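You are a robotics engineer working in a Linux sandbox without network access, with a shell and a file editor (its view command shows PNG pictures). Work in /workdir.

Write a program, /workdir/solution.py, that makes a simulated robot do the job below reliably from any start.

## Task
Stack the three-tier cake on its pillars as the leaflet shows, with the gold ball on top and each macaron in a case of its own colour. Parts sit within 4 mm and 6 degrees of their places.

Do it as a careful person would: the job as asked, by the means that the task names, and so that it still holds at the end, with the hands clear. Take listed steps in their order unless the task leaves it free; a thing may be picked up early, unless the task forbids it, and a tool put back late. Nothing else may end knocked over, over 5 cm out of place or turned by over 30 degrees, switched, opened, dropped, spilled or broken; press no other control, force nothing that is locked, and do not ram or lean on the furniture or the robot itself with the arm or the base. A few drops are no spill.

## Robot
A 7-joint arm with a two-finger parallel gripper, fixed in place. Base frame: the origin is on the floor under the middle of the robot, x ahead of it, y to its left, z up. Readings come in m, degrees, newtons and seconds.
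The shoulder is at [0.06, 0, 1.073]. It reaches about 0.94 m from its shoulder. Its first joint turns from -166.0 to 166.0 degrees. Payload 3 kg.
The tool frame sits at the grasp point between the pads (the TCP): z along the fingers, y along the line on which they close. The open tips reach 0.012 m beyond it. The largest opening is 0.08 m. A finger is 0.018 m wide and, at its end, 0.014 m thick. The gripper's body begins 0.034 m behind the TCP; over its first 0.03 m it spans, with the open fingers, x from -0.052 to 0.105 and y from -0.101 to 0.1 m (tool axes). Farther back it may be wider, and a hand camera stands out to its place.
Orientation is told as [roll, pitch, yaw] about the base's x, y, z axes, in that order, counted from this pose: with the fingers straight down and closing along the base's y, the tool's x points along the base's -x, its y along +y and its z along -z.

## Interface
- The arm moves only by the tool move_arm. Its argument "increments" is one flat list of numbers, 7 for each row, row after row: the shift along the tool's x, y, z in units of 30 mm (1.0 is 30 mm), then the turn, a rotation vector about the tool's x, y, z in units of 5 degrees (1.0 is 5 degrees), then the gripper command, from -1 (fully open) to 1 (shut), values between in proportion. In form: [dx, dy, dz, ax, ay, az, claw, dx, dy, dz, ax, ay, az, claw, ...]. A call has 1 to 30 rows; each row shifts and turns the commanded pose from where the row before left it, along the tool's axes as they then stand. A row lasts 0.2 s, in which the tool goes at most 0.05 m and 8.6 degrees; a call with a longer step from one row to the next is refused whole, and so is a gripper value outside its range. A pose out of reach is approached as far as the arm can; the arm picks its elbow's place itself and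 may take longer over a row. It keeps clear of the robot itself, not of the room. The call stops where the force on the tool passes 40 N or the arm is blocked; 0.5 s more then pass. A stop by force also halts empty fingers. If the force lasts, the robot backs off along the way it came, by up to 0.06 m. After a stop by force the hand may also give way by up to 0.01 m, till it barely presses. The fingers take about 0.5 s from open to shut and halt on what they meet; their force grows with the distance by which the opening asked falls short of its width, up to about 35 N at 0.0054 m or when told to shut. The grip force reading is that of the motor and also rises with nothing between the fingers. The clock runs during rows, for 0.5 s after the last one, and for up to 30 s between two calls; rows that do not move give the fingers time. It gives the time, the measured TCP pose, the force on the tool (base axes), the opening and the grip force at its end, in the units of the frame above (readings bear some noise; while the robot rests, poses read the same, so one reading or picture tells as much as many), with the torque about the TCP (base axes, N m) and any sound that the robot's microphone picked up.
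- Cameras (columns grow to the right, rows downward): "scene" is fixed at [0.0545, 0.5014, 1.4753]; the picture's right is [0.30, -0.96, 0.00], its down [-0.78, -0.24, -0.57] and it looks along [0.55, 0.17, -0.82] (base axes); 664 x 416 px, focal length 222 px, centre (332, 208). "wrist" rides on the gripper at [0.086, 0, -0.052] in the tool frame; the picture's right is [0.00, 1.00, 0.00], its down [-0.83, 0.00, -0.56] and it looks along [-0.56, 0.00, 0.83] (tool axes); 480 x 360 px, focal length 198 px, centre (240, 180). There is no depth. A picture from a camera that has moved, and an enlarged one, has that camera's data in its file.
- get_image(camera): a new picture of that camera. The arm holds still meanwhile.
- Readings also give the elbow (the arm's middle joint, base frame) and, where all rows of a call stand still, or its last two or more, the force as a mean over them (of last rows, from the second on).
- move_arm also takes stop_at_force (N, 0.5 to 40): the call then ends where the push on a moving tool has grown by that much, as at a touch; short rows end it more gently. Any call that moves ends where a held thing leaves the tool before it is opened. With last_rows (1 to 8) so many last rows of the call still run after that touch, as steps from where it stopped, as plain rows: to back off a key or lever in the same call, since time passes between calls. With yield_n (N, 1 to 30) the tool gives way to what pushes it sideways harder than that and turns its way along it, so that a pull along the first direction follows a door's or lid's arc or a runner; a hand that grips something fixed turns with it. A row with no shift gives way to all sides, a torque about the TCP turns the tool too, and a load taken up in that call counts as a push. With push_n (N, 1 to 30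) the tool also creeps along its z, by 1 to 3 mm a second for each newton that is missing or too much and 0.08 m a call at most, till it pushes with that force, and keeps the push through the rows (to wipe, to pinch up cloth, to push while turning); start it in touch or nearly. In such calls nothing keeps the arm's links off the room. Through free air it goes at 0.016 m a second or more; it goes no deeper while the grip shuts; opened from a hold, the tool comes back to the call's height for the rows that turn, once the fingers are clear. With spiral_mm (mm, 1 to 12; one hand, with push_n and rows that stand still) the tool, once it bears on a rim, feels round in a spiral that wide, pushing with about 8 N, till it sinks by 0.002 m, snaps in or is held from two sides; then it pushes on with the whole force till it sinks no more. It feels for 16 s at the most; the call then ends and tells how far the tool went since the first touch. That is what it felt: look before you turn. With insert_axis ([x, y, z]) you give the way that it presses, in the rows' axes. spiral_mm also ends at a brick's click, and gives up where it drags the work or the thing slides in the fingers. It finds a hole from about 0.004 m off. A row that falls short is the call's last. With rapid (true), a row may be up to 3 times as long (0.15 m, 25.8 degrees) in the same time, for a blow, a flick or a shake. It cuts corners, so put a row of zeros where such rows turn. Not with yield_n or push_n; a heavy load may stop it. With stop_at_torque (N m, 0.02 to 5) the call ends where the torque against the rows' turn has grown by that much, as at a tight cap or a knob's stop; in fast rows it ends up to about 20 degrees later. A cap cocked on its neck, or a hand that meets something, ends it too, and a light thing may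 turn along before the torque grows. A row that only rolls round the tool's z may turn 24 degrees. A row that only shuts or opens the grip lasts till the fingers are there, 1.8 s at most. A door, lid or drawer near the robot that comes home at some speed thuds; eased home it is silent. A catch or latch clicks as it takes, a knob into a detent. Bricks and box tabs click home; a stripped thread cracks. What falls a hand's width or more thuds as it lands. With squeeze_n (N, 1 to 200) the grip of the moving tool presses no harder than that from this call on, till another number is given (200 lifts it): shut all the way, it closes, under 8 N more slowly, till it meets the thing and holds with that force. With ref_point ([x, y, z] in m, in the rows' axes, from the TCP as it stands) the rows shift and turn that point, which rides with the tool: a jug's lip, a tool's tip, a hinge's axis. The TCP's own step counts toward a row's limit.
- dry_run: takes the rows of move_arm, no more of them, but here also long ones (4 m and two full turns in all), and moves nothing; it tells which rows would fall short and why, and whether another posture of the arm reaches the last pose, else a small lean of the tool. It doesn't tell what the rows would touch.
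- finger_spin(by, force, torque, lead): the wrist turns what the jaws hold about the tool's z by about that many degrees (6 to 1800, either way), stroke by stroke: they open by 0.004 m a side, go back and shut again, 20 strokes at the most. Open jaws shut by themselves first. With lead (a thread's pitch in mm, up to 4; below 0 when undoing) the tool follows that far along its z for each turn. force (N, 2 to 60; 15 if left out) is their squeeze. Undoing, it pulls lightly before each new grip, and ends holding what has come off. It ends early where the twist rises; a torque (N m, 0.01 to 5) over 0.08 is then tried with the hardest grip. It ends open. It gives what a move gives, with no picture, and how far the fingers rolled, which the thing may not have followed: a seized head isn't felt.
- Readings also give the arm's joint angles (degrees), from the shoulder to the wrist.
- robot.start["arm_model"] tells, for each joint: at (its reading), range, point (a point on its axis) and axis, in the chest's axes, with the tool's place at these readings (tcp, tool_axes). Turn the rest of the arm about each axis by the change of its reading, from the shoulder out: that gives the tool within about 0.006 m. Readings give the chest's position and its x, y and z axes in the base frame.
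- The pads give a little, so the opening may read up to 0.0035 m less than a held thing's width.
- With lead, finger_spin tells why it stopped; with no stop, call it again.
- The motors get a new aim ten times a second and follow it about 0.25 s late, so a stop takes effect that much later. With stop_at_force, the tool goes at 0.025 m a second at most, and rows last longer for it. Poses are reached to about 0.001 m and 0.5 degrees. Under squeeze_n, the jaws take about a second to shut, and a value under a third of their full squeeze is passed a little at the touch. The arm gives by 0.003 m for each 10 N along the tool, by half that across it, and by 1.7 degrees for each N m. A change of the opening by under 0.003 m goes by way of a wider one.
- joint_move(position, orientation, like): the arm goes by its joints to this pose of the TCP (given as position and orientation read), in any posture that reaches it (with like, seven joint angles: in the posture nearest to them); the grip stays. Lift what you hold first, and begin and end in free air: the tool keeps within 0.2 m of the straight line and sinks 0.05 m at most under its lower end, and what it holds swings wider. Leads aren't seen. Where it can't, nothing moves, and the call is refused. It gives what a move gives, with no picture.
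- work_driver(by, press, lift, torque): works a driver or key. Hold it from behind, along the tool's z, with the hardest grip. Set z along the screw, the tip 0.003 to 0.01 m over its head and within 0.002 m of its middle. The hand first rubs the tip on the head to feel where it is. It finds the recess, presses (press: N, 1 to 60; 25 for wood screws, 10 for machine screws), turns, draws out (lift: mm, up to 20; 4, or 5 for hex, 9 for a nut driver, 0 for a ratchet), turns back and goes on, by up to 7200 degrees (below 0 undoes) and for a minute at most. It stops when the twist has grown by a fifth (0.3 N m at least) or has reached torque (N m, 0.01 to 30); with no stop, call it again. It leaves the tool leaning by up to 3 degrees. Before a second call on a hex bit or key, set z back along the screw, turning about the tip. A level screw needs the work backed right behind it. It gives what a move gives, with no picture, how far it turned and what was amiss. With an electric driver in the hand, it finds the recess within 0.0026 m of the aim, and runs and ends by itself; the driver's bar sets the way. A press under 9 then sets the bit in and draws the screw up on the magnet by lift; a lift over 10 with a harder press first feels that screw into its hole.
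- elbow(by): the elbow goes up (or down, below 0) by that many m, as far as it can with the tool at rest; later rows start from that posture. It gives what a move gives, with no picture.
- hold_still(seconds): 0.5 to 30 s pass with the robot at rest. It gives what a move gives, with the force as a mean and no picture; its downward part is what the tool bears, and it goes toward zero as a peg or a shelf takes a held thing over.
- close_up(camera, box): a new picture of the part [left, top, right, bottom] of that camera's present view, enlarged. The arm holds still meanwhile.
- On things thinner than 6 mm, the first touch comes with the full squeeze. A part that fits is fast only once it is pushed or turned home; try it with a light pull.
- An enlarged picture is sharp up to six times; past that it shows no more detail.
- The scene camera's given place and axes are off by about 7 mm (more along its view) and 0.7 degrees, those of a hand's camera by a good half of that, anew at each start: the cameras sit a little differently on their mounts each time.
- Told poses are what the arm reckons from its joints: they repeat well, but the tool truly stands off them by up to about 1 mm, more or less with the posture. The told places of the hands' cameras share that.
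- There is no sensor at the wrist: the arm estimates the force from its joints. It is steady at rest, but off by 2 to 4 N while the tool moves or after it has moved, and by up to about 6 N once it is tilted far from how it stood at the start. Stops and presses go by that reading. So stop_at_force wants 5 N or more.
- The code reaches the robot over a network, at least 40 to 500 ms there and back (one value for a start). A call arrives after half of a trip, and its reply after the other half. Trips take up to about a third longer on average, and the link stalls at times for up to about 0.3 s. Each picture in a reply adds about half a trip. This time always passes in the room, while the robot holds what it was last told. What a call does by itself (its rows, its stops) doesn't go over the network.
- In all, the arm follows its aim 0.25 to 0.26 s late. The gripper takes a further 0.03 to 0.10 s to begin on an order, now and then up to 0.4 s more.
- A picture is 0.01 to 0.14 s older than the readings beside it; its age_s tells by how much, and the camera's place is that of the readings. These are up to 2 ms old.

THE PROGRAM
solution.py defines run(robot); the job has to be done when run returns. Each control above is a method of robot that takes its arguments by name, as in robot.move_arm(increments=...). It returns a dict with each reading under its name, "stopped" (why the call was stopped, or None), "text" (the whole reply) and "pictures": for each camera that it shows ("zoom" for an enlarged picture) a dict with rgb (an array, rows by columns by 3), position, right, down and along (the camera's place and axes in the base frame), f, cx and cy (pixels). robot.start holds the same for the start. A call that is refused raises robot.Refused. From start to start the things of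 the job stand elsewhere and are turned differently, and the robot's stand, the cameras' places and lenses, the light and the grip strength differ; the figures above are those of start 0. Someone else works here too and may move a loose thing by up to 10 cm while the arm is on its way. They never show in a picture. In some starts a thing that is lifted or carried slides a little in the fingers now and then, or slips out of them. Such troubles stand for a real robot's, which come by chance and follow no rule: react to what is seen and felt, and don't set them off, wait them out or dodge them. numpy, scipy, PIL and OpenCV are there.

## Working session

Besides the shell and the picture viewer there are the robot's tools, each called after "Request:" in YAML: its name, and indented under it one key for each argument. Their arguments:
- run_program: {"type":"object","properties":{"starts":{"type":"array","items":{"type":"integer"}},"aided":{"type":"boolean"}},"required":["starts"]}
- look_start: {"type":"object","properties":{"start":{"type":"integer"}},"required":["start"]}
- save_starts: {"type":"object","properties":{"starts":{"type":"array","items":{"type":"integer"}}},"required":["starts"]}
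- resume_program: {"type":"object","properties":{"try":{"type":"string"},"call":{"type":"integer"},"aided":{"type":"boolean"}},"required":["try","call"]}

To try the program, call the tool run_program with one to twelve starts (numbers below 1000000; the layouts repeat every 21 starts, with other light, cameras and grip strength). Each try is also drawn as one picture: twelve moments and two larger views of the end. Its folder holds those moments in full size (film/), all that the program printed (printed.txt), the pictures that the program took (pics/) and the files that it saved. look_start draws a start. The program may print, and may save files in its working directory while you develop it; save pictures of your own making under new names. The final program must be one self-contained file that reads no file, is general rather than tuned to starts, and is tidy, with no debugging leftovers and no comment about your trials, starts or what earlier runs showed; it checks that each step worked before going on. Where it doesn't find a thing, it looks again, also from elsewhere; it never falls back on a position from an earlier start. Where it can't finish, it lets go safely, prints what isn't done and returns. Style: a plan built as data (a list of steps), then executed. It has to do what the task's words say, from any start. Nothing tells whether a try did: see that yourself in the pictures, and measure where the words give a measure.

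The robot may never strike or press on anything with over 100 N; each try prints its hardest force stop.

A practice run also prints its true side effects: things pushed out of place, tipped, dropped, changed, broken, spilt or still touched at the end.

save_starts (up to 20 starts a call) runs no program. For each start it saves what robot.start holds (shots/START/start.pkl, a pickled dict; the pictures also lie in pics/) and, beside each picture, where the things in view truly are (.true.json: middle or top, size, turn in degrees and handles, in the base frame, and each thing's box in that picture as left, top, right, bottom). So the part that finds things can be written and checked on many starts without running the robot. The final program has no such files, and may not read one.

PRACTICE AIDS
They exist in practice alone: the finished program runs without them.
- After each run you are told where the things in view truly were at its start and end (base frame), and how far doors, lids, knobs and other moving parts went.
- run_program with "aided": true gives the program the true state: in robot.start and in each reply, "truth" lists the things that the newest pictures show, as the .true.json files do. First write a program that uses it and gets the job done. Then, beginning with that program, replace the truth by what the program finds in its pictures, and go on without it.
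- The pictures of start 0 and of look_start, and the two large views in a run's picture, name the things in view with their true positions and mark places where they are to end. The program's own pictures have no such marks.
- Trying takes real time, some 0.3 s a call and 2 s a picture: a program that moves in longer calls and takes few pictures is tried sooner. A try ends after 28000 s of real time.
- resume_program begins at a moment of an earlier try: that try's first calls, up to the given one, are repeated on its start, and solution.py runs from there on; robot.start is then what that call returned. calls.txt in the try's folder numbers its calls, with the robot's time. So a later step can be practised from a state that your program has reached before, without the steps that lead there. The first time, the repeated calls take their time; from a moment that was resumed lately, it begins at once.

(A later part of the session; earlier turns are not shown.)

```bash
cd /workdir; cat src/30_motion.py src/60_hand.py
```

```text
# -------------------------------------------------------------------------------------- kinematics

def azimuth(point):
    return float(bearing(point - SHOULDER))


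def angles_round(axis, a, b):
    """The turns about axes from directions a to directions b, which are square to them."""
    return np.degrees(np.arctan2(np.sum(axis * np.cross(a, b), axis=-1), np.sum(a * b, axis=-1)))


def spun(a, axis, angles):
    """Directions turned about axes that are square to them."""
    cos, sin, _ = heading(angles).T[..., None]
    return cos * a + sin * np.cross(axis, a)


class Postures:
    """The arm's joint angles and links for tool poses, to rank them before the robot is asked.

    The elbow is straight over the line from shoulder to wrist, or swivelled round it; the angles hold for the former.
    The robot's stand and the camera's pole on it are in the wrist's way, and the pole bounds the first joint.
    """
    UPPER_ARM, FOREARM, WRIST_OFFSET, HAND, LINK_RADIUS = 0.3266, 0.3928, 0.088, 0.21, 0.06
    SHOULDER_BEND, WRIST_BEND = 14.6, 12.1
    FOREARM_BALLS = ((0.37, 0.0), (0.3, 0.0), (0.22, 0.0), (0.15, 0.05), (0.075, 0.06), (0.0, 0.075), (0.0, 0.0))
    LOW, HIGH = np.array([[-158, -93, -158, 39, -158, -27, -205], [141, 93, 158, 168, 158, 173, 115]])
    STAND, POLE = Block(Pose(), (-0.22, -0.13, 0.0), (0.16, 0.23, 0.745)), Drum(Pose((-0.2, 0.2, 0.0)), 0.057, 0.0, 1.4)

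    def __init__(self, poses, swivel=0.0):
        R = np.array([pose.R for pose in poses])
        fingers = R[:, :, 2]
        wrist = flange = np.array([pose.p for pose in poses]) - self.HAND * fingers - SHOULDER
        for _ in range(4):
            reach, out = np.clip(np.linalg.norm(wrist, axis=1), 0.1, 0.719), unit(wrist)
            at_shoulder, at_wrist = (np.degrees(np.arccos((reach ** 2 + a ** 2 - b ** 2) / (2 * reach * a)))
                                     for a, b in itertools.permutations((self.UPPER_ARM, self.FOREARM)))
            side = spun(unit(np.cross(Z, out)), out, swivel)
            along = spun(out, side, at_wrist + self.WRIST_BEND)
            hinge = unit(np.cross(along, fingers))
            hinge[np.sum(hinge * side, axis=1) < -0.85] *= -1
            wrist = flange - self.WRIST_OFFSET * np.cross(fingers, hinge)
        lift = np.degrees(np.arccos(out[:, 2])) - at_shoulder - self.SHOULDER_BEND
        self.angles = np.column_stack([
            bearing(out), lift, 0 * lift, at_shoulder + at_wrist + self.SHOULDER_BEND + self.WRIST_BEND, angles_round(along, side, hinge),
            angles_round(hinge, along, fingers), wrap(angles_round(fingers, hinge, R[:, :, 1]) + 45.0) - 45.0])
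        self.links = SHOULDER + np.stack([wrist - back * along + aside * hinge for back, aside in self.FOREARM_BALLS] + [flange], axis=1)

    @property
    def bent(self):
        """Whether the elbow stays clear of full stretch, where it could flip over, as well as at the first pose."""
        return self.angles[:, 3].min() >= min(self.LOW[3], self.angles[0, 3])

    @property
    def strain(self):
        """Grows as a posture nears a joint's limit, full stretch, the stand or the wrist's singular line; infinite past a limit."""
        q, gaps = self.angles, np.array([clearance(self.links, [self.STAND], 0.12), clearance(self.links[:, -2:], [self.POLE], 0.12)])
        room = np.column_stack([np.minimum(q - self.LOW, self.HIGH - q) / 25, (gaps.T - self.LINK_RADIUS - 0.008) / [0.025, 0.05]])
        return (np.square(np.maximum(1 - room, 0)).sum(axis=1) + 4 * np.square(np.maximum(1 - np.abs(q[:, 5]) / 25, 0))
                + np.square(q[:, 4] / 110) + np.where(room.min(axis=1) < 0, np.inf, 0.0))


def winding(pose):
    """The hand's yaw, counted on past a half turn as the wrist's range has it."""
    q = Postures([pose]).angles[0]
    by_joints = q[0] - q[4] - q[6]
    return by_joints + wrap(bearing(-swing(pose.axis, -Z) @ pose.R[:, 0]) - by_joints)


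def line(start, goal, step=0.02):
    """Poses on a straight way on which the wrist doesn't wind past its limits and a load stays level."""
    yaw = winding(goal) - winding(start)
    unwound = Pose(goal.p, turn(Z, -yaw) @ goal.R)
    distance, angle = start.gap(unwound)
    count = max(1, int(np.ceil(max(distance / step, max(angle, abs(yaw)) / 10))))
    poses = [start.toward(unwound, k / count) for k in range(1, count + 1)]
    return [pose.turned(turn(Z, yaw * k / count), pose.p) for k, pose in enumerate(poses, 1)]


# --------------------------------------------------------------------------------------------- arm

class Arm:
    """Moves the tool along lists of poses and keeps track of the pose last commanded."""

    def __init__(self, robot):
        self.robot = robot
        self.claw = max(-1.0, 1 - 2 * robot.start["opening"] / FULL_OPENING)
        self.held_width = 0.0
        self.read(robot.start)
        self.home, self.aim, self.readings = self.pose, self.pose, 1

    def read(self, reply):
        R = Rotation.from_euler("xyz", reply["orientation"], degrees=True).as_matrix()
        self.pose = Pose(reply["position"], R @ FINGERS_DOWN)
        self.opening, self.joints = reply["opening"], np.array(reply["joint angles"])

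    def rows(self, path):
        return [float(v) for a, b in zip([self.aim] + path, path)
                for v in (*(a.R.T @ (b.p - a.p) / 0.03), *(turn_vector(a.R.T @ b.R) / 5), self.claw)]

    def can_follow(self, path):
        picks = np.unique(np.linspace(0, len(path) - 1, 30).round().astype(int))
        try:
            return "would fall short" not in self.robot.dry_run(increments=self.rows([path[k] for k in picks]))
        except self.robot.Refused:
            return False

    def paced(self, path, speed):
        """One pose for each row, starting and ending gently."""
        knots = [self.aim] + path
        efforts = [max(d / (0.2 * speed), a / min(8.0, 50 * speed), 1e-9)
                   for d, a in (p.gap(q) for p, q in zip(knots, path))]
        marks = np.concatenate([[0.0], np.cumsum(efforts)])
        count = int(np.ceil(marks[-1])) + (2 if marks[-1] > 1 else 0)
        pace = np.minimum(np.minimum(np.arange(1, count + 1), np.arange(count, 0, -1)), 2.5) if count > 3 else np.ones(count)
        places = np.interp(np.cumsum(pace) / pace.sum() * marks[-1], marks, np.arange(len(knots)))
        legs = np.minimum(places.astype(int), len(path) - 1)
        return [knots[leg].toward(knots[leg + 1], place - leg) for leg, place in zip(legs, places)]

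    def follow(self, path, speed=0.18, rest=0, **options):
        """Runs through the poses; gives the reason where the robot stopped early."""
        poses = self.paced(path, speed)
        poses += [poses[-1]] * rest
        for first in range(0, len(poses), 30):
            chunk = poses[first:first + 30]
            reply = self.robot.move_arm(increments=self.rows(chunk), **options)
            self.read(reply)
            self.aim, self.readings = (self.pose, 1) if reply["stopped"] else (chunk[-1], self.readings)
            if self.held_width and (self.opening < 0.4 * self.held_width or "left the tool" in str(reply["stopped"])):
                raise Slipped("it slipped from the fingers")
            if reply["stopped"]:
                return reply["stopped"]
        self.readings = min(self.readings + 1, 4)
        self.aim = self.aim.toward(self.pose, 1.0 if self.aim.gap(self.pose)[0] > 0.004 else 1 / self.readings)
        return None

    def move(self, path, speed=0.18, rest=0):
        stopped = self.follow(path, speed, rest)
        if stopped:
            raise Trouble(f"the arm was stopped: {stopped}")

    def touch(self, goal, force, speed=0.025):
        """Goes straight toward a pose and tells whether the tool met something first."""
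        return self.follow([goal], speed, stop_at_force=force) is not None

    def feel_to(self, goal, speed=0.025):
        """Goes gently to a pose that should be free."""
        self.touch(goal, 7.0, speed)
        if self.pose.gap(goal)[0] > 0.003:
            raise Trouble("the fingers met something on the way")

    @property
    def askew(self):
        """Whether the elbow has swivelled or the wrist has flipped on the way."""
        return abs(self.joints[2]) > 20 or self.joints[3] < 28 or abs(self.joints[4] - Postures([self.aim]).angles[0, 4]) > 70

    def pose_at(self, joints):
        pose, model, chest = self.home, self.robot.start["arm_model"], self.robot.start["chest position"]
        for point, axis, change in list(zip(model["point"], model["axis"], joints - model["at"]))[::-1]:
            pose = pose.turned(turn(axis, change), np.add(chest, point))
        return pose

    def go_by_joints(self, goal, like):
        """Tells whether the robot went to the pose."""
        orientation = Rotation.from_matrix(goal.R @ FINGERS_DOWN).as_euler("xyz", degrees=True)
        try:
            self.read(self.robot.joint_move(position=goal.p.tolist(), orientation=orientation.tolist(), like=like.tolist()))
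        except self.robot.Refused:
            return False
        self.aim, self.readings = self.pose, 1
        return True

    def raise_elbow(self):
        with suppress(self.robot.Refused):
            self.read(self.robot.elbow(by=0.3))

    def set_opening(self, width, **options):
        self.claw = float(np.clip(1 - 2 * width / FULL_OPENING, -1, 1))
        self.read(self.robot.move_arm(increments=self.rows([self.aim]), **options))

    def squeeze(self, force):
        """Shuts the fingers with at most that force and gives it time to build up."""
        self.set_opening(0.0, squeeze_n=force)
        self.read(self.robot.move_arm(increments=self.rows([self.aim] * 4)))

# -------------------------------------------------------------------------------------------- hand

class Hand:
    """Plans and makes the moves of the hand, its camera and what it holds, clear of the scene."""

    def __init__(self, robot, scene):
        self.robot, self.scene, self.arm = robot, scene, Arm(robot)
        self.lens = Lens(np.median(robot.start["pictures"]["wrist"]["rgb"].reshape(-1, 3), axis=0))
        self.held = self.grip = None
        self.barred = []

    @property
    def load(self):
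        """The held part where it is now; its pose in self.held is in the tool's frame."""
        return Thing(self.held.shape, self.arm.pose @ self.held.pose)

    def skin(self):
        load = [self.held.pose(self.held.shape.skin)] if self.held else []
        return np.vstack([HAND_SKIN, finger_skin(self.arm.opening)] + load)

    def seen_as(self, shape):
        """What the hand camera sees of a part between the fingers."""
        return Profile(shape) if isinstance(shape, UpperTier) and angle_between(self.arm.pose.axis, -Z) > 60 else shape

    def room(self, poses, skin, solids, floor=0.0):
        """How far the skin stays from the solids, and from a floor over the counter, in each pose."""
        batches = (np.array([pose(skin) for pose in poses[first:first + 500]]) for first in range(0, len(poses), 500))
        return np.concatenate([np.minimum(clearance(points, solids), self.scene.above_counter(points).min(axis=1) - floor)
                               for points in batches])

    def elbow_room(self, poses, solids):
        """How far the arm's links stay from the solids and the counter, however the elbow swivels on the way."""
        links = np.concatenate([Postures(poses, swivel).links for swivel in (-30, 0, 30)], axis=1)
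        return np.minimum(clearance(links, solids, 0.12), self.scene.above_counter(links).min(axis=1)) - Postures.LINK_RADIUS

    def strain(self, poses):
        """The arm's strain in each pose; being near the scene camera adds to it."""
        postures = Postures(poses)
        return postures.strain + 2.0 * (clearance(postures.links, [self.scene.scene_camera], 0.1) < Postures.LINK_RADIUS)

    def rate(self, poses, opening, solids):
        """The cost of working in each pose with the fingers at an opening; poses to which no way was found are barred."""
        places, axes = np.array([pose.p for pose in poses]), np.array([pose.R for pose in poses])
        costs = self.strain(poses) + np.square(np.degrees(np.arccos(np.clip(-axes[:, 2, 2], -1, 1))) / 45)
        for pose in self.barred:
            costs[(np.linalg.norm(places - pose.p, axis=1) < 0.025) & (np.linalg.norm(axes - pose.R, axis=(1, 2)) < 0.3)] = np.inf
        for gauge, least, ample in ((lambda left: self.room(left, finger_skin(opening), solids, -0.001), 0.001, 0.008),
                                    (lambda left: self.room(left, HAND_SKIN, solids), 0.003, 0.025),
                                    (lambda left: self.elbow_room(left, solids), 0.005, 0.04)):
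            left = np.flatnonzero(np.isfinite(costs))
            if len(left):
                room = gauge([poses[k] for k in left])
                costs[left] += np.where(room > least, 3 * np.square(np.maximum(1 - room / ample, 0)), np.inf)
        return costs

    def detour(self, poses):
        """How long the way to each pose is, roughly."""
        q = Postures([self.arm.aim] + poses).angles
        return np.linalg.norm([pose.p - self.arm.aim.p for pose in poses], axis=1) / 0.5 + np.abs(q[1:, 6] - q[0, 6]) / 300

    def routes(self, goal, margin):
        """Ways that clear the scene: the straight one, and the lowest ones up, across and down, some of them bowed."""
        start, skin, solids = self.arm.aim, self.skin(), self.scene.solids()

        def room(poses, floor=0.0):
            return np.minimum(self.room(poses, skin, solids, floor), self.elbow_room(poses, solids))

        def raised(end, height, pull):
            radius = apart(end.p, SHOULDER)
            outward = np.clip(radius - pull, min(radius, 0.42), max(radius, 0.68)) - radius
            return end.shifted(max(height - end.p[2], 0) * Z + outward * unit(flat(end.p - SHOULDER)))

        ends = np.minimum(room([start, goal]), margin) - 0.003
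        direct = line(start, goal)
        distance, angle = start.gap(goal)
        floor, least = (0.0, ends.min()) if distance < 0.03 and angle < 15 else (0.03, margin)
        if room(direct, floor).min() > least:
            yield direct
        for pull in (0.0, 0.08, -0.06, 0.18):
            for height in np.arange(min(start.p[2], goal.p[2]), CEILING + 0.02, 0.02):
                a, b = (raised(end, height, pull) for end in (start, goal))
                legs = line(start, a), line(a, b), line(b, goal)
                if room([a] + legs[1], 0.03).min() > margin and all(room(leg).min() > end for leg, end in zip(legs[::2], ends)):
                    yield legs[0] + legs[1] + legs[2]
                    break

    def ways(self, goals):
        """The numbers of the goals with ways to them that the arm can follow; ways that strain the wrist come last."""
        for easy, margins in ((True, (0.02, 0.008)), (False, (0.012,))):
            for (number, goal), margin in itertools.product(enumerate(goals), margins):
                for path in self.routes(goal, margin):
                    postures = Postures(path)
                    if postures.bent and np.isfinite(postures.strain).all() == easy and self.arm.can_follow(path):
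                        yield number, path

    def travel(self, *goals):
        """Goes to the first of the poses to which there is a way, and gives its number."""
        found = next(self.ways(goals), None) or (self.unbend() and next(self.ways(goals), None))
        if not found:
            raise NoWay("there is no clear way to the next pose")
        self.arm.move(found[1], self.held.shape.speed if self.held else Shape.speed, rest=2)
        self.settle()
        return found[0]

    def approach(self, poses, befores):
        """Goes to before the first of some working poses to which there is a way, and gives its number; else they are barred."""
        try:
            return self.travel(*befores)
        except NoWay:
            self.barred += poses
            raise

    def swing_to(self, goal):
        """Goes by the joints to a pose in the plain posture, if the hand sweeps through free air; tells whether it did."""
        like = Postures([goal]).angles[0]
        sweep = [self.arm.pose_at(joints) for joints in np.linspace(self.arm.joints, like, 25)]
        room = self.room(sweep, self.skin(), self.scene.solids())
        return room.min() > min(0.04, max(room[0] - 0.002, 0.015)) and self.arm.go_by_joints(goal, like)

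    def unbend(self):
        """Takes the wrist out of a backward bend, from which straight ways run into its limits; tells whether it did."""
        here = self.arm.aim
        goals = [Pose(here.p + up * Z + out * heading(azimuth(here.p)), hand_axes(winding(here) + yaw))
                 for up, out, yaw in itertools.product((0.06, 0.14, 0.24), (0.0, -0.08, 0.08), (0, -40, 40))]
        return self.arm.joints[5] < 15 and any(
            self.swing_to(goal) for goal, cost in zip(goals, self.viewing_costs(goals)) if cost < 1.0)

    def settle(self):
        """Brings the arm back to its plain posture; going by the joints does it fully, but sways the tool."""
        if self.arm.askew and (self.held or not self.swing_to(self.arm.aim)):
            self.arm.raise_elbow()

    def rise(self, height, speed=0.06):
        self.arm.move([self.arm.aim.shifted(min(height, CEILING - self.arm.aim.p[2]) * Z)], speed)

    def come_inland(self):
        """Takes a load well in from the counter's edges, as low as there is room for, so that it isn't carried high beside a drop."""
        scene, solids, skin, path = self.scene, self.scene.solids(), self.skin(), [self.arm.aim]
        while True:
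            middle = path[-1](self.held.middle)
            ways = [edge.R[:, 1] for edge in (scene.front, scene.side) if edge.inverse(middle)[1] < scene.SAFE_INLAND]
            if ways and middle[2] < scene.counter + 0.14:
                ways.append(Z)
            steps = [step for step in (path[-1].shifted(0.005 * way) for way in ways) if np.isfinite(self.strain([step])[0])
                     and min(self.room([step], skin, solids)[0], self.elbow_room([step], solids)[0]) > 0.01]
            if not steps:
                break
            path.append(steps[0])
        while len(path) > 2 and not self.arm.can_follow(path):
            path = path[:2 * len(path) // 3]
        if len(path) > 2:
            self.arm.move(path, 0.08, rest=2)

    def picture(self):
        return View(self.robot.get_image(camera="wrist")["pictures"]["wrist"], self.lens, self.arm.opening)

    def close_up(self, thing, margin=0.014):
        """An enlarged picture of the part of the view that holds a thing."""
        camera = self.arm.pose @ CAMERA @ self.lens.mount
        whole = self.robot.start["pictures"]["wrist"]
        size = np.array(whole["rgb"].shape[1::-1])
        local = camera.inverse(thing.pose(thing.shape.skin))
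        pixels = np.clip(size / 2 + whole["f"] * local[:, :2] / np.maximum(local[:, 2:], 0.01), 0, size)
        border = margin * whole["f"] / max(np.median(local[:, 2]), 0.08)
        half = size / 2 * np.clip(((np.ptp(pixels, axis=0) + 2 * border) / size).max(), 1 / 6, 1)
        centre = np.clip((pixels.min(axis=0) + pixels.max(axis=0)) / 2, half, size - half)
        reply = self.robot.close_up(camera="wrist", box=[int(round(v)) for v in (*(centre - half), *(centre + half))])
        return View(reply["pictures"]["zoom"], self.lens, self.arm.opening)

    def viewing_costs(self, poses):
        solids = self.scene.solids()
        room = np.minimum(self.room(poses, self.skin(), solids), self.elbow_room(poses, solids))
        return np.where((room > 0.022) & (np.array([pose.p[2] for pose in poses]) <= CEILING), self.strain(poses), np.inf)

    def look_at(self, thing, distance=0.22, slant=18.0, avoid=None):
        """Brings the camera to where it has a free view of a thing, if asked from another side than before."""
        point, poses, costs = thing.middle, [], []
        for side, off_axis, steeper, farther in itertools.product(range(-90, 200, 30), (12, 26, 42, 56), (-12, 0, 8), (1.0, 1.35)):
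            yaw, angle = azimuth(point) + side, slant + steeper
            back = np.cos(np.radians(angle)) * Z - np.sin(np.radians(angle)) * heading(yaw)
            poses.append(camera_at(point + distance * farther * back, hand_axes(yaw, off_axis - angle)))
            costs.append(abs(steeper) * slant / 700 + farther + abs(off_axis - 26) / 50
                         + (2 * (angle_between(back, avoid - point) < 15) if avoid is not None else 0))
        costs = np.array(costs) + self.detour(poses) + self.viewing_costs(poses)
        marks, others, order = thing.pose(thing.shape.skin[::3]), self.scene.solids(thing), cheapest(costs, 60)
        for k in order:
            costs[k] += 6 * hidden(marks, poses[k](CAMERA.p), others).mean()
        self.travel(*(poses[k] for k in sorted(order, key=costs.__getitem__)[:5]))

    def view_from_above(self, point, height=0.46, pitch=18):
        """A wide view from over a point, or from as near to it as the arm gets."""
        direction, radius = azimuth(point), np.clip(apart(point, SHOULDER), 0.3, 0.62)
        choices = np.array(list(itertools.product((0.0, -0.04, -0.08, -0.13, 0.05), (0.0, -0.04, 0.04), (0, -30, 30))))
        poses = [camera_at(flat(SHOULDER) + (radius + out) * heading(direction) + (self.scene.counter + height + up) * Z,
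                           hand_axes(direction + side, pitch)) for out, up, side in choices]
        self.travel(*(poses[k] for k in cheapest(np.abs(choices) @ [30, 40, 0.05] + self.viewing_costs(poses), 5)))
        return self.picture()
```

```bash
cd /workdir; cat src/25_models.py
```

```text
# ------------------------------------------------------------------------------------------ shapes

@dataclass(frozen=True, eq=False)
class Grip:
    """A way to hold a part across a width, with the hand's pose and the offset it comes from in the part's frame.

    The fingers come at one opening and let go at another. A risk marks a grip that is only taken where the others are awkward.
    """
    pose: Pose
    width: float
    opening: float
    release: float
    squeeze: float
    lead_in: tuple = (0.0, 0.0, 0.0)
    risk: float = 0.0

    def moved(self, by):
        return replace(self, pose=by @ self.pose, lead_in=by.R @ self.lead_in)


def pinch(height, pitch, depth=0.003):
    """The hand in a part's frame, with the pads' middle on the part's axis."""
    axes = hand_axes(0.0, pitch)
    return Pose(height * Z - depth * axes[:, 2], axes)


class Shape:
    """A kind of thing, of which the job has a count.

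    Drums (radius, bottom, top, rounding) enclose it. Turns about its axis leave it the same, and so does turning it
    over where it is reversible. A part is seated in one of its grips; its spare grips only serve to move it on the
    counter, where it is let go in one of its tips and then lies as in its resting pose. In the hand it may be off by
    its play, or have slid. Once dropped, it is sought by its colour, width and core, in any of its attitudes, till a
    sure share of its edges is seen; where a plain share shows at the first glance, one view is enough.
    """
    name, count, drums, turns, reversible = "", 1, (), range(0, 360, 15), False
    middle, size, resting, tips, grips, spare_grips = np.zeros(3), 0.0, Pose(), [Pose()], (), ()
    colour, width, core, attitudes, sure, plain = "", 0.0, np.zeros(1), (), 0.85, 0.92
    play, slides = (1, 1, 2, 1, 1.5, 1), (3, 0, 6, 0, 7, 0)
    speed, hover, headroom, tries = 0.18, 0.05, 0.022, 7
    SHOVES = (0.02, 0.04, 0.07)

    @cached_property
    def symmetries(self):
        sides = [Pose()] + [Pose(2 * self.middle, turn(Y, 180))] * self.reversible
        return [side @ spin(yaw) for side in sides for yaw in self.turns]

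    def variants(self, pose):
        return [pose @ symmetry for symmetry in self.symmetries]

    def centred(self, point, attitude):
        return Pose(point, attitude) @ Pose(-self.middle)

    def lookalikes(self, pose):
        """Other poses that may be taken for this one at first sight."""
        return [self.centred(pose(self.middle), attitude) for attitude in self.attitudes]

    def all_of(self, grips):
        return [grip.moved(symmetry) for grip in grips for symmetry in self.symmetries]

    def shoves(self, pose):
        """Poses to which a finger can push the part."""
        return [pose.shifted(shift) for length in self.SHOVES for shift in circle(length, 0.0, 12)]

    def backs(self, start, place):
        """Where a finger may meet the part to push it to a place."""
        return [start(self.middle) - self.width / 2 * unit(place.p - start.p)]

    def sliding_grips(self, start, place, outward):
        """The shut fingers behind the part, upright or leaning; for a short way also with their tips pressed on top of it."""
        way, (distance, angle), grips = unit(place(self.middle) - start(self.middle)), start.gap(place), []
        for point, side, pitch in itertools.product(self.backs(start, place), range(0, 360, 90), (0, -12, -24, 15, 30, 45, 60)):
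            axes = hand_axes(bearing(way) + side, pitch)
            tips = finger_skin(0.0)[:24] @ axes.T
            centre = flat(tips.mean(axis=0))
            front = centre + ((tips - centre) @ way).max() * way + (tips[:, 2].min() + 0.005) * Z
            grips.append(Grip(Pose(point - front, axes), 0.0, 0.0, 0.0, 0, -0.004 * way))
        if distance < 0.025 and angle < 1:
            tops = flat(start(self.middle + np.outer(0.75 * self.core[::4], Z))) + start(self.skin)[:, 2].max() * Z
            grips += [Grip(Pose(top + (FINGER_TIP - 0.002) * Z - 0.002 * way, hand_axes(yaw)), 0.0, 0.0, 0.0, 0, 0.005 * Z, 2.0)
                      for top in tops for yaw in bearing(way) + np.arange(0, 360, 15)]
        return [grip.moved(start.inverse) for grip in grips
                if clearance(grip.pose.shifted(grip.lead_in)(finger_skin(0.0)), self.solids(start)) > 0.002]

    def solids(self, pose):
        return [Drum(pose, *drum) for drum in self.drums]

    @cached_property
    def skin(self):
        return np.vstack([circle(radius - (rounding if z in (bottom, top) else 0), z, 24 if radius > 0.03 else 8)
                          for radius, bottom, top, rounding in self.drums
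                          for z in np.linspace(bottom, top, 3 + int((top - bottom) / 0.02))])

    @cached_property
    def flesh(self):
        """Points well inside the first drum."""
        radius, bottom, top, _ = self.drums[0]
        inset = min(0.4 * radius, 0.006)
        return np.vstack([circle(share * (radius - inset), z, 8) for share in (0.4, 0.85)
                          for z in np.linspace(bottom + 1.3 * inset, top - 1.3 * inset, 7)])


class Macaron(Shape):
    RADIUS, HEIGHT = 0.0207, 0.024
    SHELL = [(0.012, 0.012), (0.0165, 0.0108), (0.0202, 0.0075), (RADIUS, 0.0049), (0.0201, 0.0032)]
    BODY = revolved([(radius, 0.012 + side * z) for radius, z in SHELL for side in (-1, 1)])
    drums, middle, size, width = [(RADIUS, 0.0, HEIGHT, 0.007)], HEIGHT / 2 * Z, 0.024, 2 * RADIUS
    count, reversible, sure, headroom, play = 2, True, 0.92, 0.04, (2, 1, 2, 1.5, 3, 1.5)
    attitudes = [pointing(axis) for axis in directions(90)[:45]]

    def __init__(self, colour):
        self.name, self.colour = f"{colour} macaron", colour
        self.grips = [Grip(pinch(0.0075 + 0.0127 * np.cos(np.radians(45 - abs(pitch))), pitch), self.width, 0.058, 0.051, 12)
                      for pitch in range(-50, 51, 10)]
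        self.spare_grips = self.grips + [Grip(pinch(self.HEIGHT / 2 + lift, pitch, 0.006), self.width, 0.05, 0.049, 12, risk=1.0)
                                         for pitch in range(-90, 91, 15) for lift in (0.0, 0.005)]
        self.spare_grips += [self.rolled_grip(pitch, roll).moved(spin(yaw))
                             for pitch in range(-35, 36, 5) for roll in (-12, 12) for yaw in (0, 5, 10)]
        self.tips = [Pose(), self.centred(0.02 * Z, turn(Y, 35))]

    def rolled_grip(self, pitch, roll):
        """The hand leaning over one finger, which just clears the counter."""
        axes = hand_axes(0.0, pitch) @ turn(X, roll)
        pose = Pose(self.middle - 0.009 * axes[:, 2], axes)
        return Grip(pose.shifted((0.001 - pose(finger_skin(0.05))[:, 2].min()) * Z), self.width, 0.05, 0.049, 12, risk=3.0)

    def edges(self, view, pose):
        outline, eye = outline_edge(view, pose, self.BODY, "colour"), pose.inverse(view.pose.p) - self.middle
        radius, z = self.SHELL[-1]
        filling = circle_edge(view, pose, self.middle + np.sign(eye[2]) * z * Z, radius, "colour")
        facing = np.sum(unit(flat(filling.points)) * unit(eye + self.middle - filling.points), axis=1) > 0.45
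        return [outline.where(np.abs(outline.points[:, 2] - self.middle[2]) > 0.0045),
                filling.where(facing & (view.pixel_size(pose.p) < 0.0005))]


class Pillar(Shape):
    count, reversible, sure, plain = 4, True, 0.8, 0.8
    play, slides = (0.15, 1, 2, 1, 1.5, 1), (0, 0, 14, 0, 7, 0)

    def __init__(self, name, radius, length, colour):
        self.name, self.radius, self.length, self.colour = name, radius, length, colour
        self.drums, self.middle, self.size = [(radius, 0.0, length, 0.003)], length / 2 * Z, length / 2
        self.width, self.core = 2 * radius, np.linspace(-1, 1, 9) * (length / 2 - radius)
        self.body = revolved([(radius - 0.002, 0.0), (radius, 0.003), (radius, length - 0.003), (radius - 0.002, length)])
        self.resting = Pose(radius * Z, turn(Y, 90)) @ Pose(-self.middle)
        self.grips = [self.grip(pinch(length - 0.019 + abs(pitch) * 1e-4, pitch)) for pitch in (0, -15, 15, -25, 25, -35, -45)]
        self.grips += [self.shallow_grip(length - 0.022, pitch) for pitch in (-45, 65)]
        self.spare_grips = [self.shallow_grip(share * length, pitch) for share in (0.1, 0.25, 0.5, 0.75, 0.9)
                            for pitch in (-90, -75, -60, -45, 75, 65, 55)]

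    def lookalikes(self, pose):
        return [pose @ Pose(shift * Z) for shift in span(0.04, 0.004)]

    def shoves(self, pose):
        """A lying pillar goes along its axis, rolls across it, or swings round one of its ends."""
        ways = heading(bearing(pose.axis) + np.arange(0, 360, 90))
        return [pose.shifted(length * way) for length in self.SHOVES for way in ways] + [
            pose.turned(turn(Z, angle), pose(end * Z)) for angle in (-35, -18, 18, 35) for end in (0.0, self.length)]

    def backs(self, start, place):
        """At its end the finger may be set off from a wall beside it; to swing it, the finger goes near the end that moves."""
        way, ends = unit(place(self.middle) - start(self.middle)), np.outer([-1, 1], self.middle) + self.middle
        if abs(way @ start.axis) > 0.7:
            return [start(self.middle) - self.length / 2 * way + aside * np.cross(Z, way) for aside in span(0.01, 0.0045)]
        first, second = np.linalg.norm(place(ends) - start(ends), axis=1)
        return [start((0.5 + 0.3 * (second - first) / (second + first)) * self.length * Z) - (self.radius + 0.002) * way]

    def grip(self, pose, risk=0.0):
        return Grip(pose, 2 * self.radius, 2 * self.radius + 0.013, 2 * self.radius + 0.01, 25, risk=risk)

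    def shallow_grip(self, height, pitch):
        """A grip that keeps the fingers' corners off the counter on which the pillar lies."""
        along, across, _ = np.abs(heading(pitch))
        return self.grip(pinch(height, pitch, FINGER_TIP + (0.0013 + 0.009 * along - self.radius) / across), 1.5)

    def edges(self, view, pose):
        ends = [circle_edge(view, pose, z * Z, self.radius - 0.002, "colour", 1, 32) for z, side in ((0.0, -1), (self.length, 1))
                if side * unit(view.pose.p - pose(z * Z)) @ pose.axis > 0.4]
        return [outline_edge(view, pose, self.body, "colour", 120)] + ends


class Ball(Shape):
    RADIUS, CENTRE, STICK = 0.016, 0.056, 0.003
    name, colour, middle, size, width = "gold ball", "gold", CENTRE * Z, 0.06, 2 * RADIUS
    drums = [(RADIUS, CENTRE - RADIUS, CENTRE + RADIUS, RADIUS), (STICK, 0.0, CENTRE, 0.002)]
    STICK_BODY = revolved([(0.0015, 0.0), (STICK - 0.0001, 0.004), (STICK - 0.0001, CENTRE - RADIUS + 0.004)])
    play, slides, tries = (2, 1, 3, 3, 3, 3), (3, 0, 6, 0, 18, 0), 3
    resting = Pose(RADIUS * Z, turn(Y, 76.0)) @ Pose(-CENTRE * Z)
    attitudes = [turn(Z, yaw) @ turn(Y, tilt) for tilt in (0, 55, 76, 100, 130, 180) for yaw in range(0, 360, 10 if tilt % 180 else 360)]

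    def __init__(self):
        """The hand camera can tell how the stick slants only in a grip that is nearly in line with it."""
        self.grips = [self.grip(pinch(self.CENTRE, pitch, 0.005), 2.0 * (pitch < -35)) for pitch in range(0, -41, -5)]
        self.spare_grips = []
        for yaw, pitch in itertools.product(range(0, 360, 10), (-26, -13, 0, 13, 26, 35, 44)):
            for depth, risk in ((0.005, 0.0), (0.008, 2.0)):
                pose = self.resting.inverse @ spin(yaw) @ pinch(self.RADIUS, pitch, depth)
                if clearance(np.outer(np.linspace(0.0, 0.04, 21), Z), finger_solids(pose, 2 * self.RADIUS)) > self.STICK + 0.0005:
                    self.spare_grips.append(self.grip(pose, risk))
                    break

    def grip(self, pose, risk=0.0):
        return Grip(pose, 2 * self.RADIUS, 0.043, 0.041, 20, risk=risk)

    def edges(self, view, pose):
        eye, radius = pose.inverse(view.pose.p) - self.middle, self.RADIUS - 0.0003
        share = radius / np.linalg.norm(eye)
        rim = self.middle + radius * circle(np.sqrt(1 - share ** 2), share, 60) @ swing(Z, eye).T
        stick = outline_edge(view, pose, self.STICK_BODY, "light", 450)
        return [outline_edge(view, pose, rim, "colour", 60), stick.where((stick.points[:, 2] < 0.001) | (np.arange(450) % 9 == 0))]


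class Tier(Shape):
    """A cake with gold-ringed sockets in its top."""
    turns, attitudes, sure, plain = range(0, 360, 90), [turn(Z, yaw) for yaw in range(0, 90, 5)], 0.7, 0.7

    def __init__(self, name, radius, height, socket_circle, ring, socket_depth):
        self.name, self.radius, self.height, self.ring, self.socket_depth = name, radius, height, ring, socket_depth
        self.sockets = circle(socket_circle, height, 4 if socket_circle else 1)
        self.socket_floors = [Pose(socket - socket_depth * Z) for socket in self.sockets]
        self.middle, self.drums = height / 2 * Z, [(socket_circle + 0.02, height - 0.001, height, 0.0)]

    def socket_edges(self, view, pose):
        if unit(view.pose.p - pose(self.height * Z)) @ pose.axis < 0.3:
            return []
        return [circle_edge(view, pose, centre, radius, "warm", falls, 32)
                for centre in self.sockets for radius, falls in zip(self.ring, (-1, 1))]

    edges = socket_edges


class BottomTier(Tier):
    BOARD, BOARD_TOP = 0.148, 0.012
    CASE_CIRCLE, CASE_RADIUS, CASE_DEPTH = 0.1173, 0.025, 0.006

    def __init__(self, *measures):
        super().__init__(*measures)
        self.size = self.BOARD
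        self.drums = [(self.BOARD, 0.0, self.BOARD_TOP, 0.0), (self.radius, 0.0, self.height, 0.003)]

    def edges(self, view, pose):
        board = revolved([(self.BOARD, 0.0), (self.BOARD, self.BOARD_TOP)], 180)
        return self.socket_edges(view, pose) + [outline_edge(view, pose, board, "gold", 160)]


class UpperTier(Tier):
    """A cake on a plate that has a rim of sixteen flats, and four cups for feet.

    Only the plate is touched. It is carried with a finger under it that reaches in to a tuck from its axis, or as near
    to that as the feet allow. For that it is first slid to the counter's edge, and may be turned by one of its twists.
    """
    RIM_BOTTOM, RIM_TOP, RIM_WALL, FLAT, CUP_DEPTH = 0.016, 0.0299, 0.003, 22.5, 0.016
    speed, hover, twists = 0.12, 0.055, (0.0,)
    play, slides = (2, 1, 2, 3, 3, 1.5), (3, 1, 3, 5, 5, 1.5)

    def __init__(self, *measures, colour, rim, foot, foot_circle, tuck):
        super().__init__(*measures)
        self.colour, self.width = colour, 2 * self.radius
        self.rim, self.size, self.foot, self.feet, self.tuck = rim, rim + 0.005, foot, circle(foot_circle, 0.0, 4), tuck
        self.drums = [(foot_circle + foot, 0.0, self.RIM_BOTTOM, 0.0), (rim, self.RIM_BOTTOM, self.RIM_TOP, 0.0),
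                      (self.radius, self.RIM_BOTTOM, self.height, 0.005)]
        self.cake = revolved([(self.radius, self.RIM_TOP)] + [
            (self.radius - inset, self.height - drop) for inset, drop in ((0, 0.005), (0.0015, 0.0015), (0.005, 0))], 90)
        self.grips = [self.level_grip(direction, side) for direction in range(0, 90, 15) for side in (0, 180)]

    def level_grip(self, direction, side):
        """The hand level, one finger under the plate and one on its rim."""
        axes = turn(Z, direction - 90) @ turn(X, -90) @ hand_axes(side)
        for short in np.arange(0.0, 0.006, 0.0005):
            pose = Pose((self.tuck + short + FINGER_TIP) * heading(direction) + (self.RIM_BOTTOM + self.RIM_TOP) / 2 * Z, axes)
            if clearance(self.feet + 0.01 * Z, finger_solids(pose, self.RIM_TOP - self.RIM_BOTTOM)) > self.foot + 0.0028:
                break
        return Grip(pose, self.RIM_TOP - self.RIM_BOTTOM, 0.023, 0.022, 200, 0.03 * heading(direction), 500 * short)

    def cake_edge(self, view, pose):
        outline = outline_edge(view, pose, self.cake, "colour", 160)
        return outline.where(outline.points[:, 2] > self.RIM_TOP + 0.003)

    def edges(self, view, pose):
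        wall = circle_edge(view, pose, self.RIM_BOTTOM * Z, self.rim, "colour", 1, 120)
        facing = np.sum(unit(flat(wall.points)) * unit(pose.inverse(view.pose.p) - wall.points), axis=1) > 0.25
        return self.socket_edges(view, pose) + [wall.where(facing), self.cake_edge(view, pose)] + [
            circle_edge(view, pose, self.RIM_TOP * Z, radius, "light", falls, 120)
            for radius, falls in ((self.rim, 1), (self.rim - self.RIM_WALL, -1))]


class DrawnTier(UpperTier):
    """An upper tier that is heavy enough to stay level while it is drawn along by its rim."""
    LEAN, BITE, twists = 20.0, 0.0095, span(75, 7.5)

    @cached_property
    def spare_grips(self):
        return [self.rim_grip(side).moved(spin(direction - 90)) for direction in np.arange(self.FLAT / 2, 360, self.FLAT) for side in (0, 180)]

    def rim_grip(self, side):
        """The hand astride the rim, leaning outward so that the inner finger clears the cake."""
        axes, slope = turn(X, -self.LEAN) @ hand_axes(side), np.radians(self.LEAN)
        width, along = (self.RIM_WALL + self.BITE * np.sin(slope)) / np.cos(slope), axes[:, 2]
        inner_edge = np.array([0.0, self.rim - self.RIM_WALL, self.RIM_TOP])
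        pose = Pose(inner_edge + (width / 2 + 0.0008) * np.cross(X, along) + (self.BITE - FINGER_TIP) * along, axes)
        return Grip(pose, width, width + 0.004, width + 0.004, 14, (0.0, 0.016 * np.tan(slope) - 0.003, 0.016))

    def sliding_grips(self, start, place, outward):
        """The rim grips on the leading side; on a short way that is the side toward the counter's edge."""
        way = place.p - start.p + 0.03 * outward
        askew = [max(angle_between(flat(end.R @ grip.pose.p), way) for end in (start, place)) for grip in self.spare_grips]
        return [replace(grip, risk=np.square(angle / 40)) for grip, angle in zip(self.spare_grips, askew) if angle < 60]


class PushedTier(UpperTier):
    """A light upper tier, which would tip in a rim grip and is pushed instead."""
    SPREAD, TOUCH_HEIGHT = 0.05, 0.0215
    STANCES = ((0, 0, 0.0), (0, -15, 0.0), (0, 8, 0.5), (180, 10, 0.5), (180, 25, 0.5), (180, 35, 0.5))

    def sliding_grips(self, start, place, outward):
        """The open fingers behind the rim, with the corners of their tips against it; a roll lifts one end of the hand."""
        way, grips = unit(flat(start.inverse(place.p))), []
        touch = self.TOUCH_HEIGHT * Z - np.sqrt(self.rim ** 2 - (self.SPREAD / 2) ** 2) * way
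        for (side, pitch, risk), roll in itertools.product(self.STANCES, (0, -9, 9)):
            axes = turn(way, roll) @ hand_axes(bearing(way) + side, pitch)
            corner = axes @ [0.009 if side else -0.009, 0.0, FINGER_TIP]
            grips.append(Grip(Pose(touch - corner, axes), self.SPREAD, self.SPREAD, self.SPREAD, 0, -0.008 * way, risk + abs(roll) / 6))
        return grips


class Feet(Shape):
    """The cups under an upper tier's plate."""

    def __init__(self, tier):
        self.tier, self.middle = tier, tier.middle
        self.foot = revolved([(tier.foot, 0.0), (tier.foot, tier.RIM_BOTTOM + 0.001)], 36)

    def solids(self, pose):
        return self.tier.solids(pose)[1:] + [Drum(pose @ Pose(foot), self.tier.foot, 0.0, 0.02) for foot in self.tier.feet]

    def edges(self, view, pose):
        return [outline_edge(view, pose, self.foot + foot, "colour", 60) for foot in self.tier.feet]


class Profile(Feet):
    """An upper tier as it is seen from the side."""

    def edges(self, view, pose):
        tier = self.tier
        plate = revolved([(tier.rim, tier.RIM_BOTTOM), (tier.rim, tier.RIM_TOP)], 90)
        return super().edges(view, pose) + [outline_edge(view, pose, plate, "colour", 160), tier.cake_edge(view, pose)]


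class Rack(Shape):
    """The wooden block that holds the pillars, long ones in one row and short ones in the other."""
    LOW, HIGH, FLOOR = (-0.112, -0.046, 0.0), (0.112, 0.046, 0.031), 0.006
    COLUMNS, ROW = (-0.046, 0.0, 0.046, 0.092), 0.027
    name, middle, size = "rack", 0.03 * Z, 0.13

    def solids(self, pose):
        return [Block(pose, self.LOW, self.HIGH)]

    def edges(self, view, pose):
        return [outline_edge(view, pose, self.solids(Pose())[0].corners, "wood", 160)]

    def stock(self):
        return [(shape, Pose([x, side * self.ROW, self.FLOOR])) for shape, side in ((LONG, -1), (SHORT, 1)) for x in self.COLUMNS]


class Leaflet(Shape):
    """A leaning sheet: x runs along its foot and y up its face."""
    WIDTH, HEIGHT = 0.42, 0.33

    def solids(self, pose):
        return [Block(pose, (-self.WIDTH / 2, 0.0, -0.12), (self.WIDTH / 2, self.HEIGHT, 0.0))]

    def edges(self, view, pose):
        sheet = np.array([(x * self.WIDTH / 2, y, 0.0) for x in (-1, 1) for y in (0.008, 0.2)])
        edge = outline_edge(view, pose, sheet, "light", 200)
        return [edge.where(np.abs(edge.points[:, 0]) > self.WIDTH / 2 - 1e-6)]


class Brink(Shape):
    """A stretch of the counter's edge: x runs along it and y inward."""

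    def __init__(self, first, last):
        self.points = np.outer(np.linspace(first, last, 160), X)

    def edges(self, view, pose):
        along = unit(view.project(pose(self.points + 1e-3 * X)) - view.project(pose(self.points)))
        return [Edge(view, self.points, along[:, ::-1] * [-1, 1], "faint")]


MACARONS = {colour: Macaron(colour) for colour in ("pink", "teal", "yellow")}
LONG, SHORT = Pillar("long pillar", 0.008, 0.110, "white"), Pillar("short pillar", 0.007, 0.092, "yellow")
BOTTOM, SOCKETS = (kind("bottom tier", 0.09, 0.072, 0.0467, (0.0094, 0.0116), 0.060) for kind in (BottomTier, Tier))
MIDDLE = DrawnTier("middle tier", 0.06, 0.068, 0.034, (0.0084, 0.0106), 0.048,
                   colour="white", rim=0.082, foot=0.0125, foot_circle=0.0467, tuck=0.0635)
TOP = PushedTier("top tier", 0.037, 0.060, 0.0, (0.0044, 0.0066), 0.040,
                 colour="blue", rim=0.058, foot=0.0115, foot_circle=0.034, tuck=0.044)
BALL, RACK, LEAFLET = Ball(), Rack(), Leaflet()


@dataclass(eq=False)
class Thing:
    shape: Shape
    pose: Pose

    @property
    def middle(self):
        return self.pose(self.shape.middle)

    @property
    def solids(self):
        return self.shape.solids(self.pose)

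    @property
    def may_stand_in_hole(self):
        return self.shape in (LONG, SHORT, BALL) and self.pose.lean < 25

    @property
    def way_out(self):
        """The direction in which it is lifted."""
        return self.pose.axis if self.may_stand_in_hole else Z


def solids_of(things):
    return [solid for thing in things for solid in thing.solids]
```

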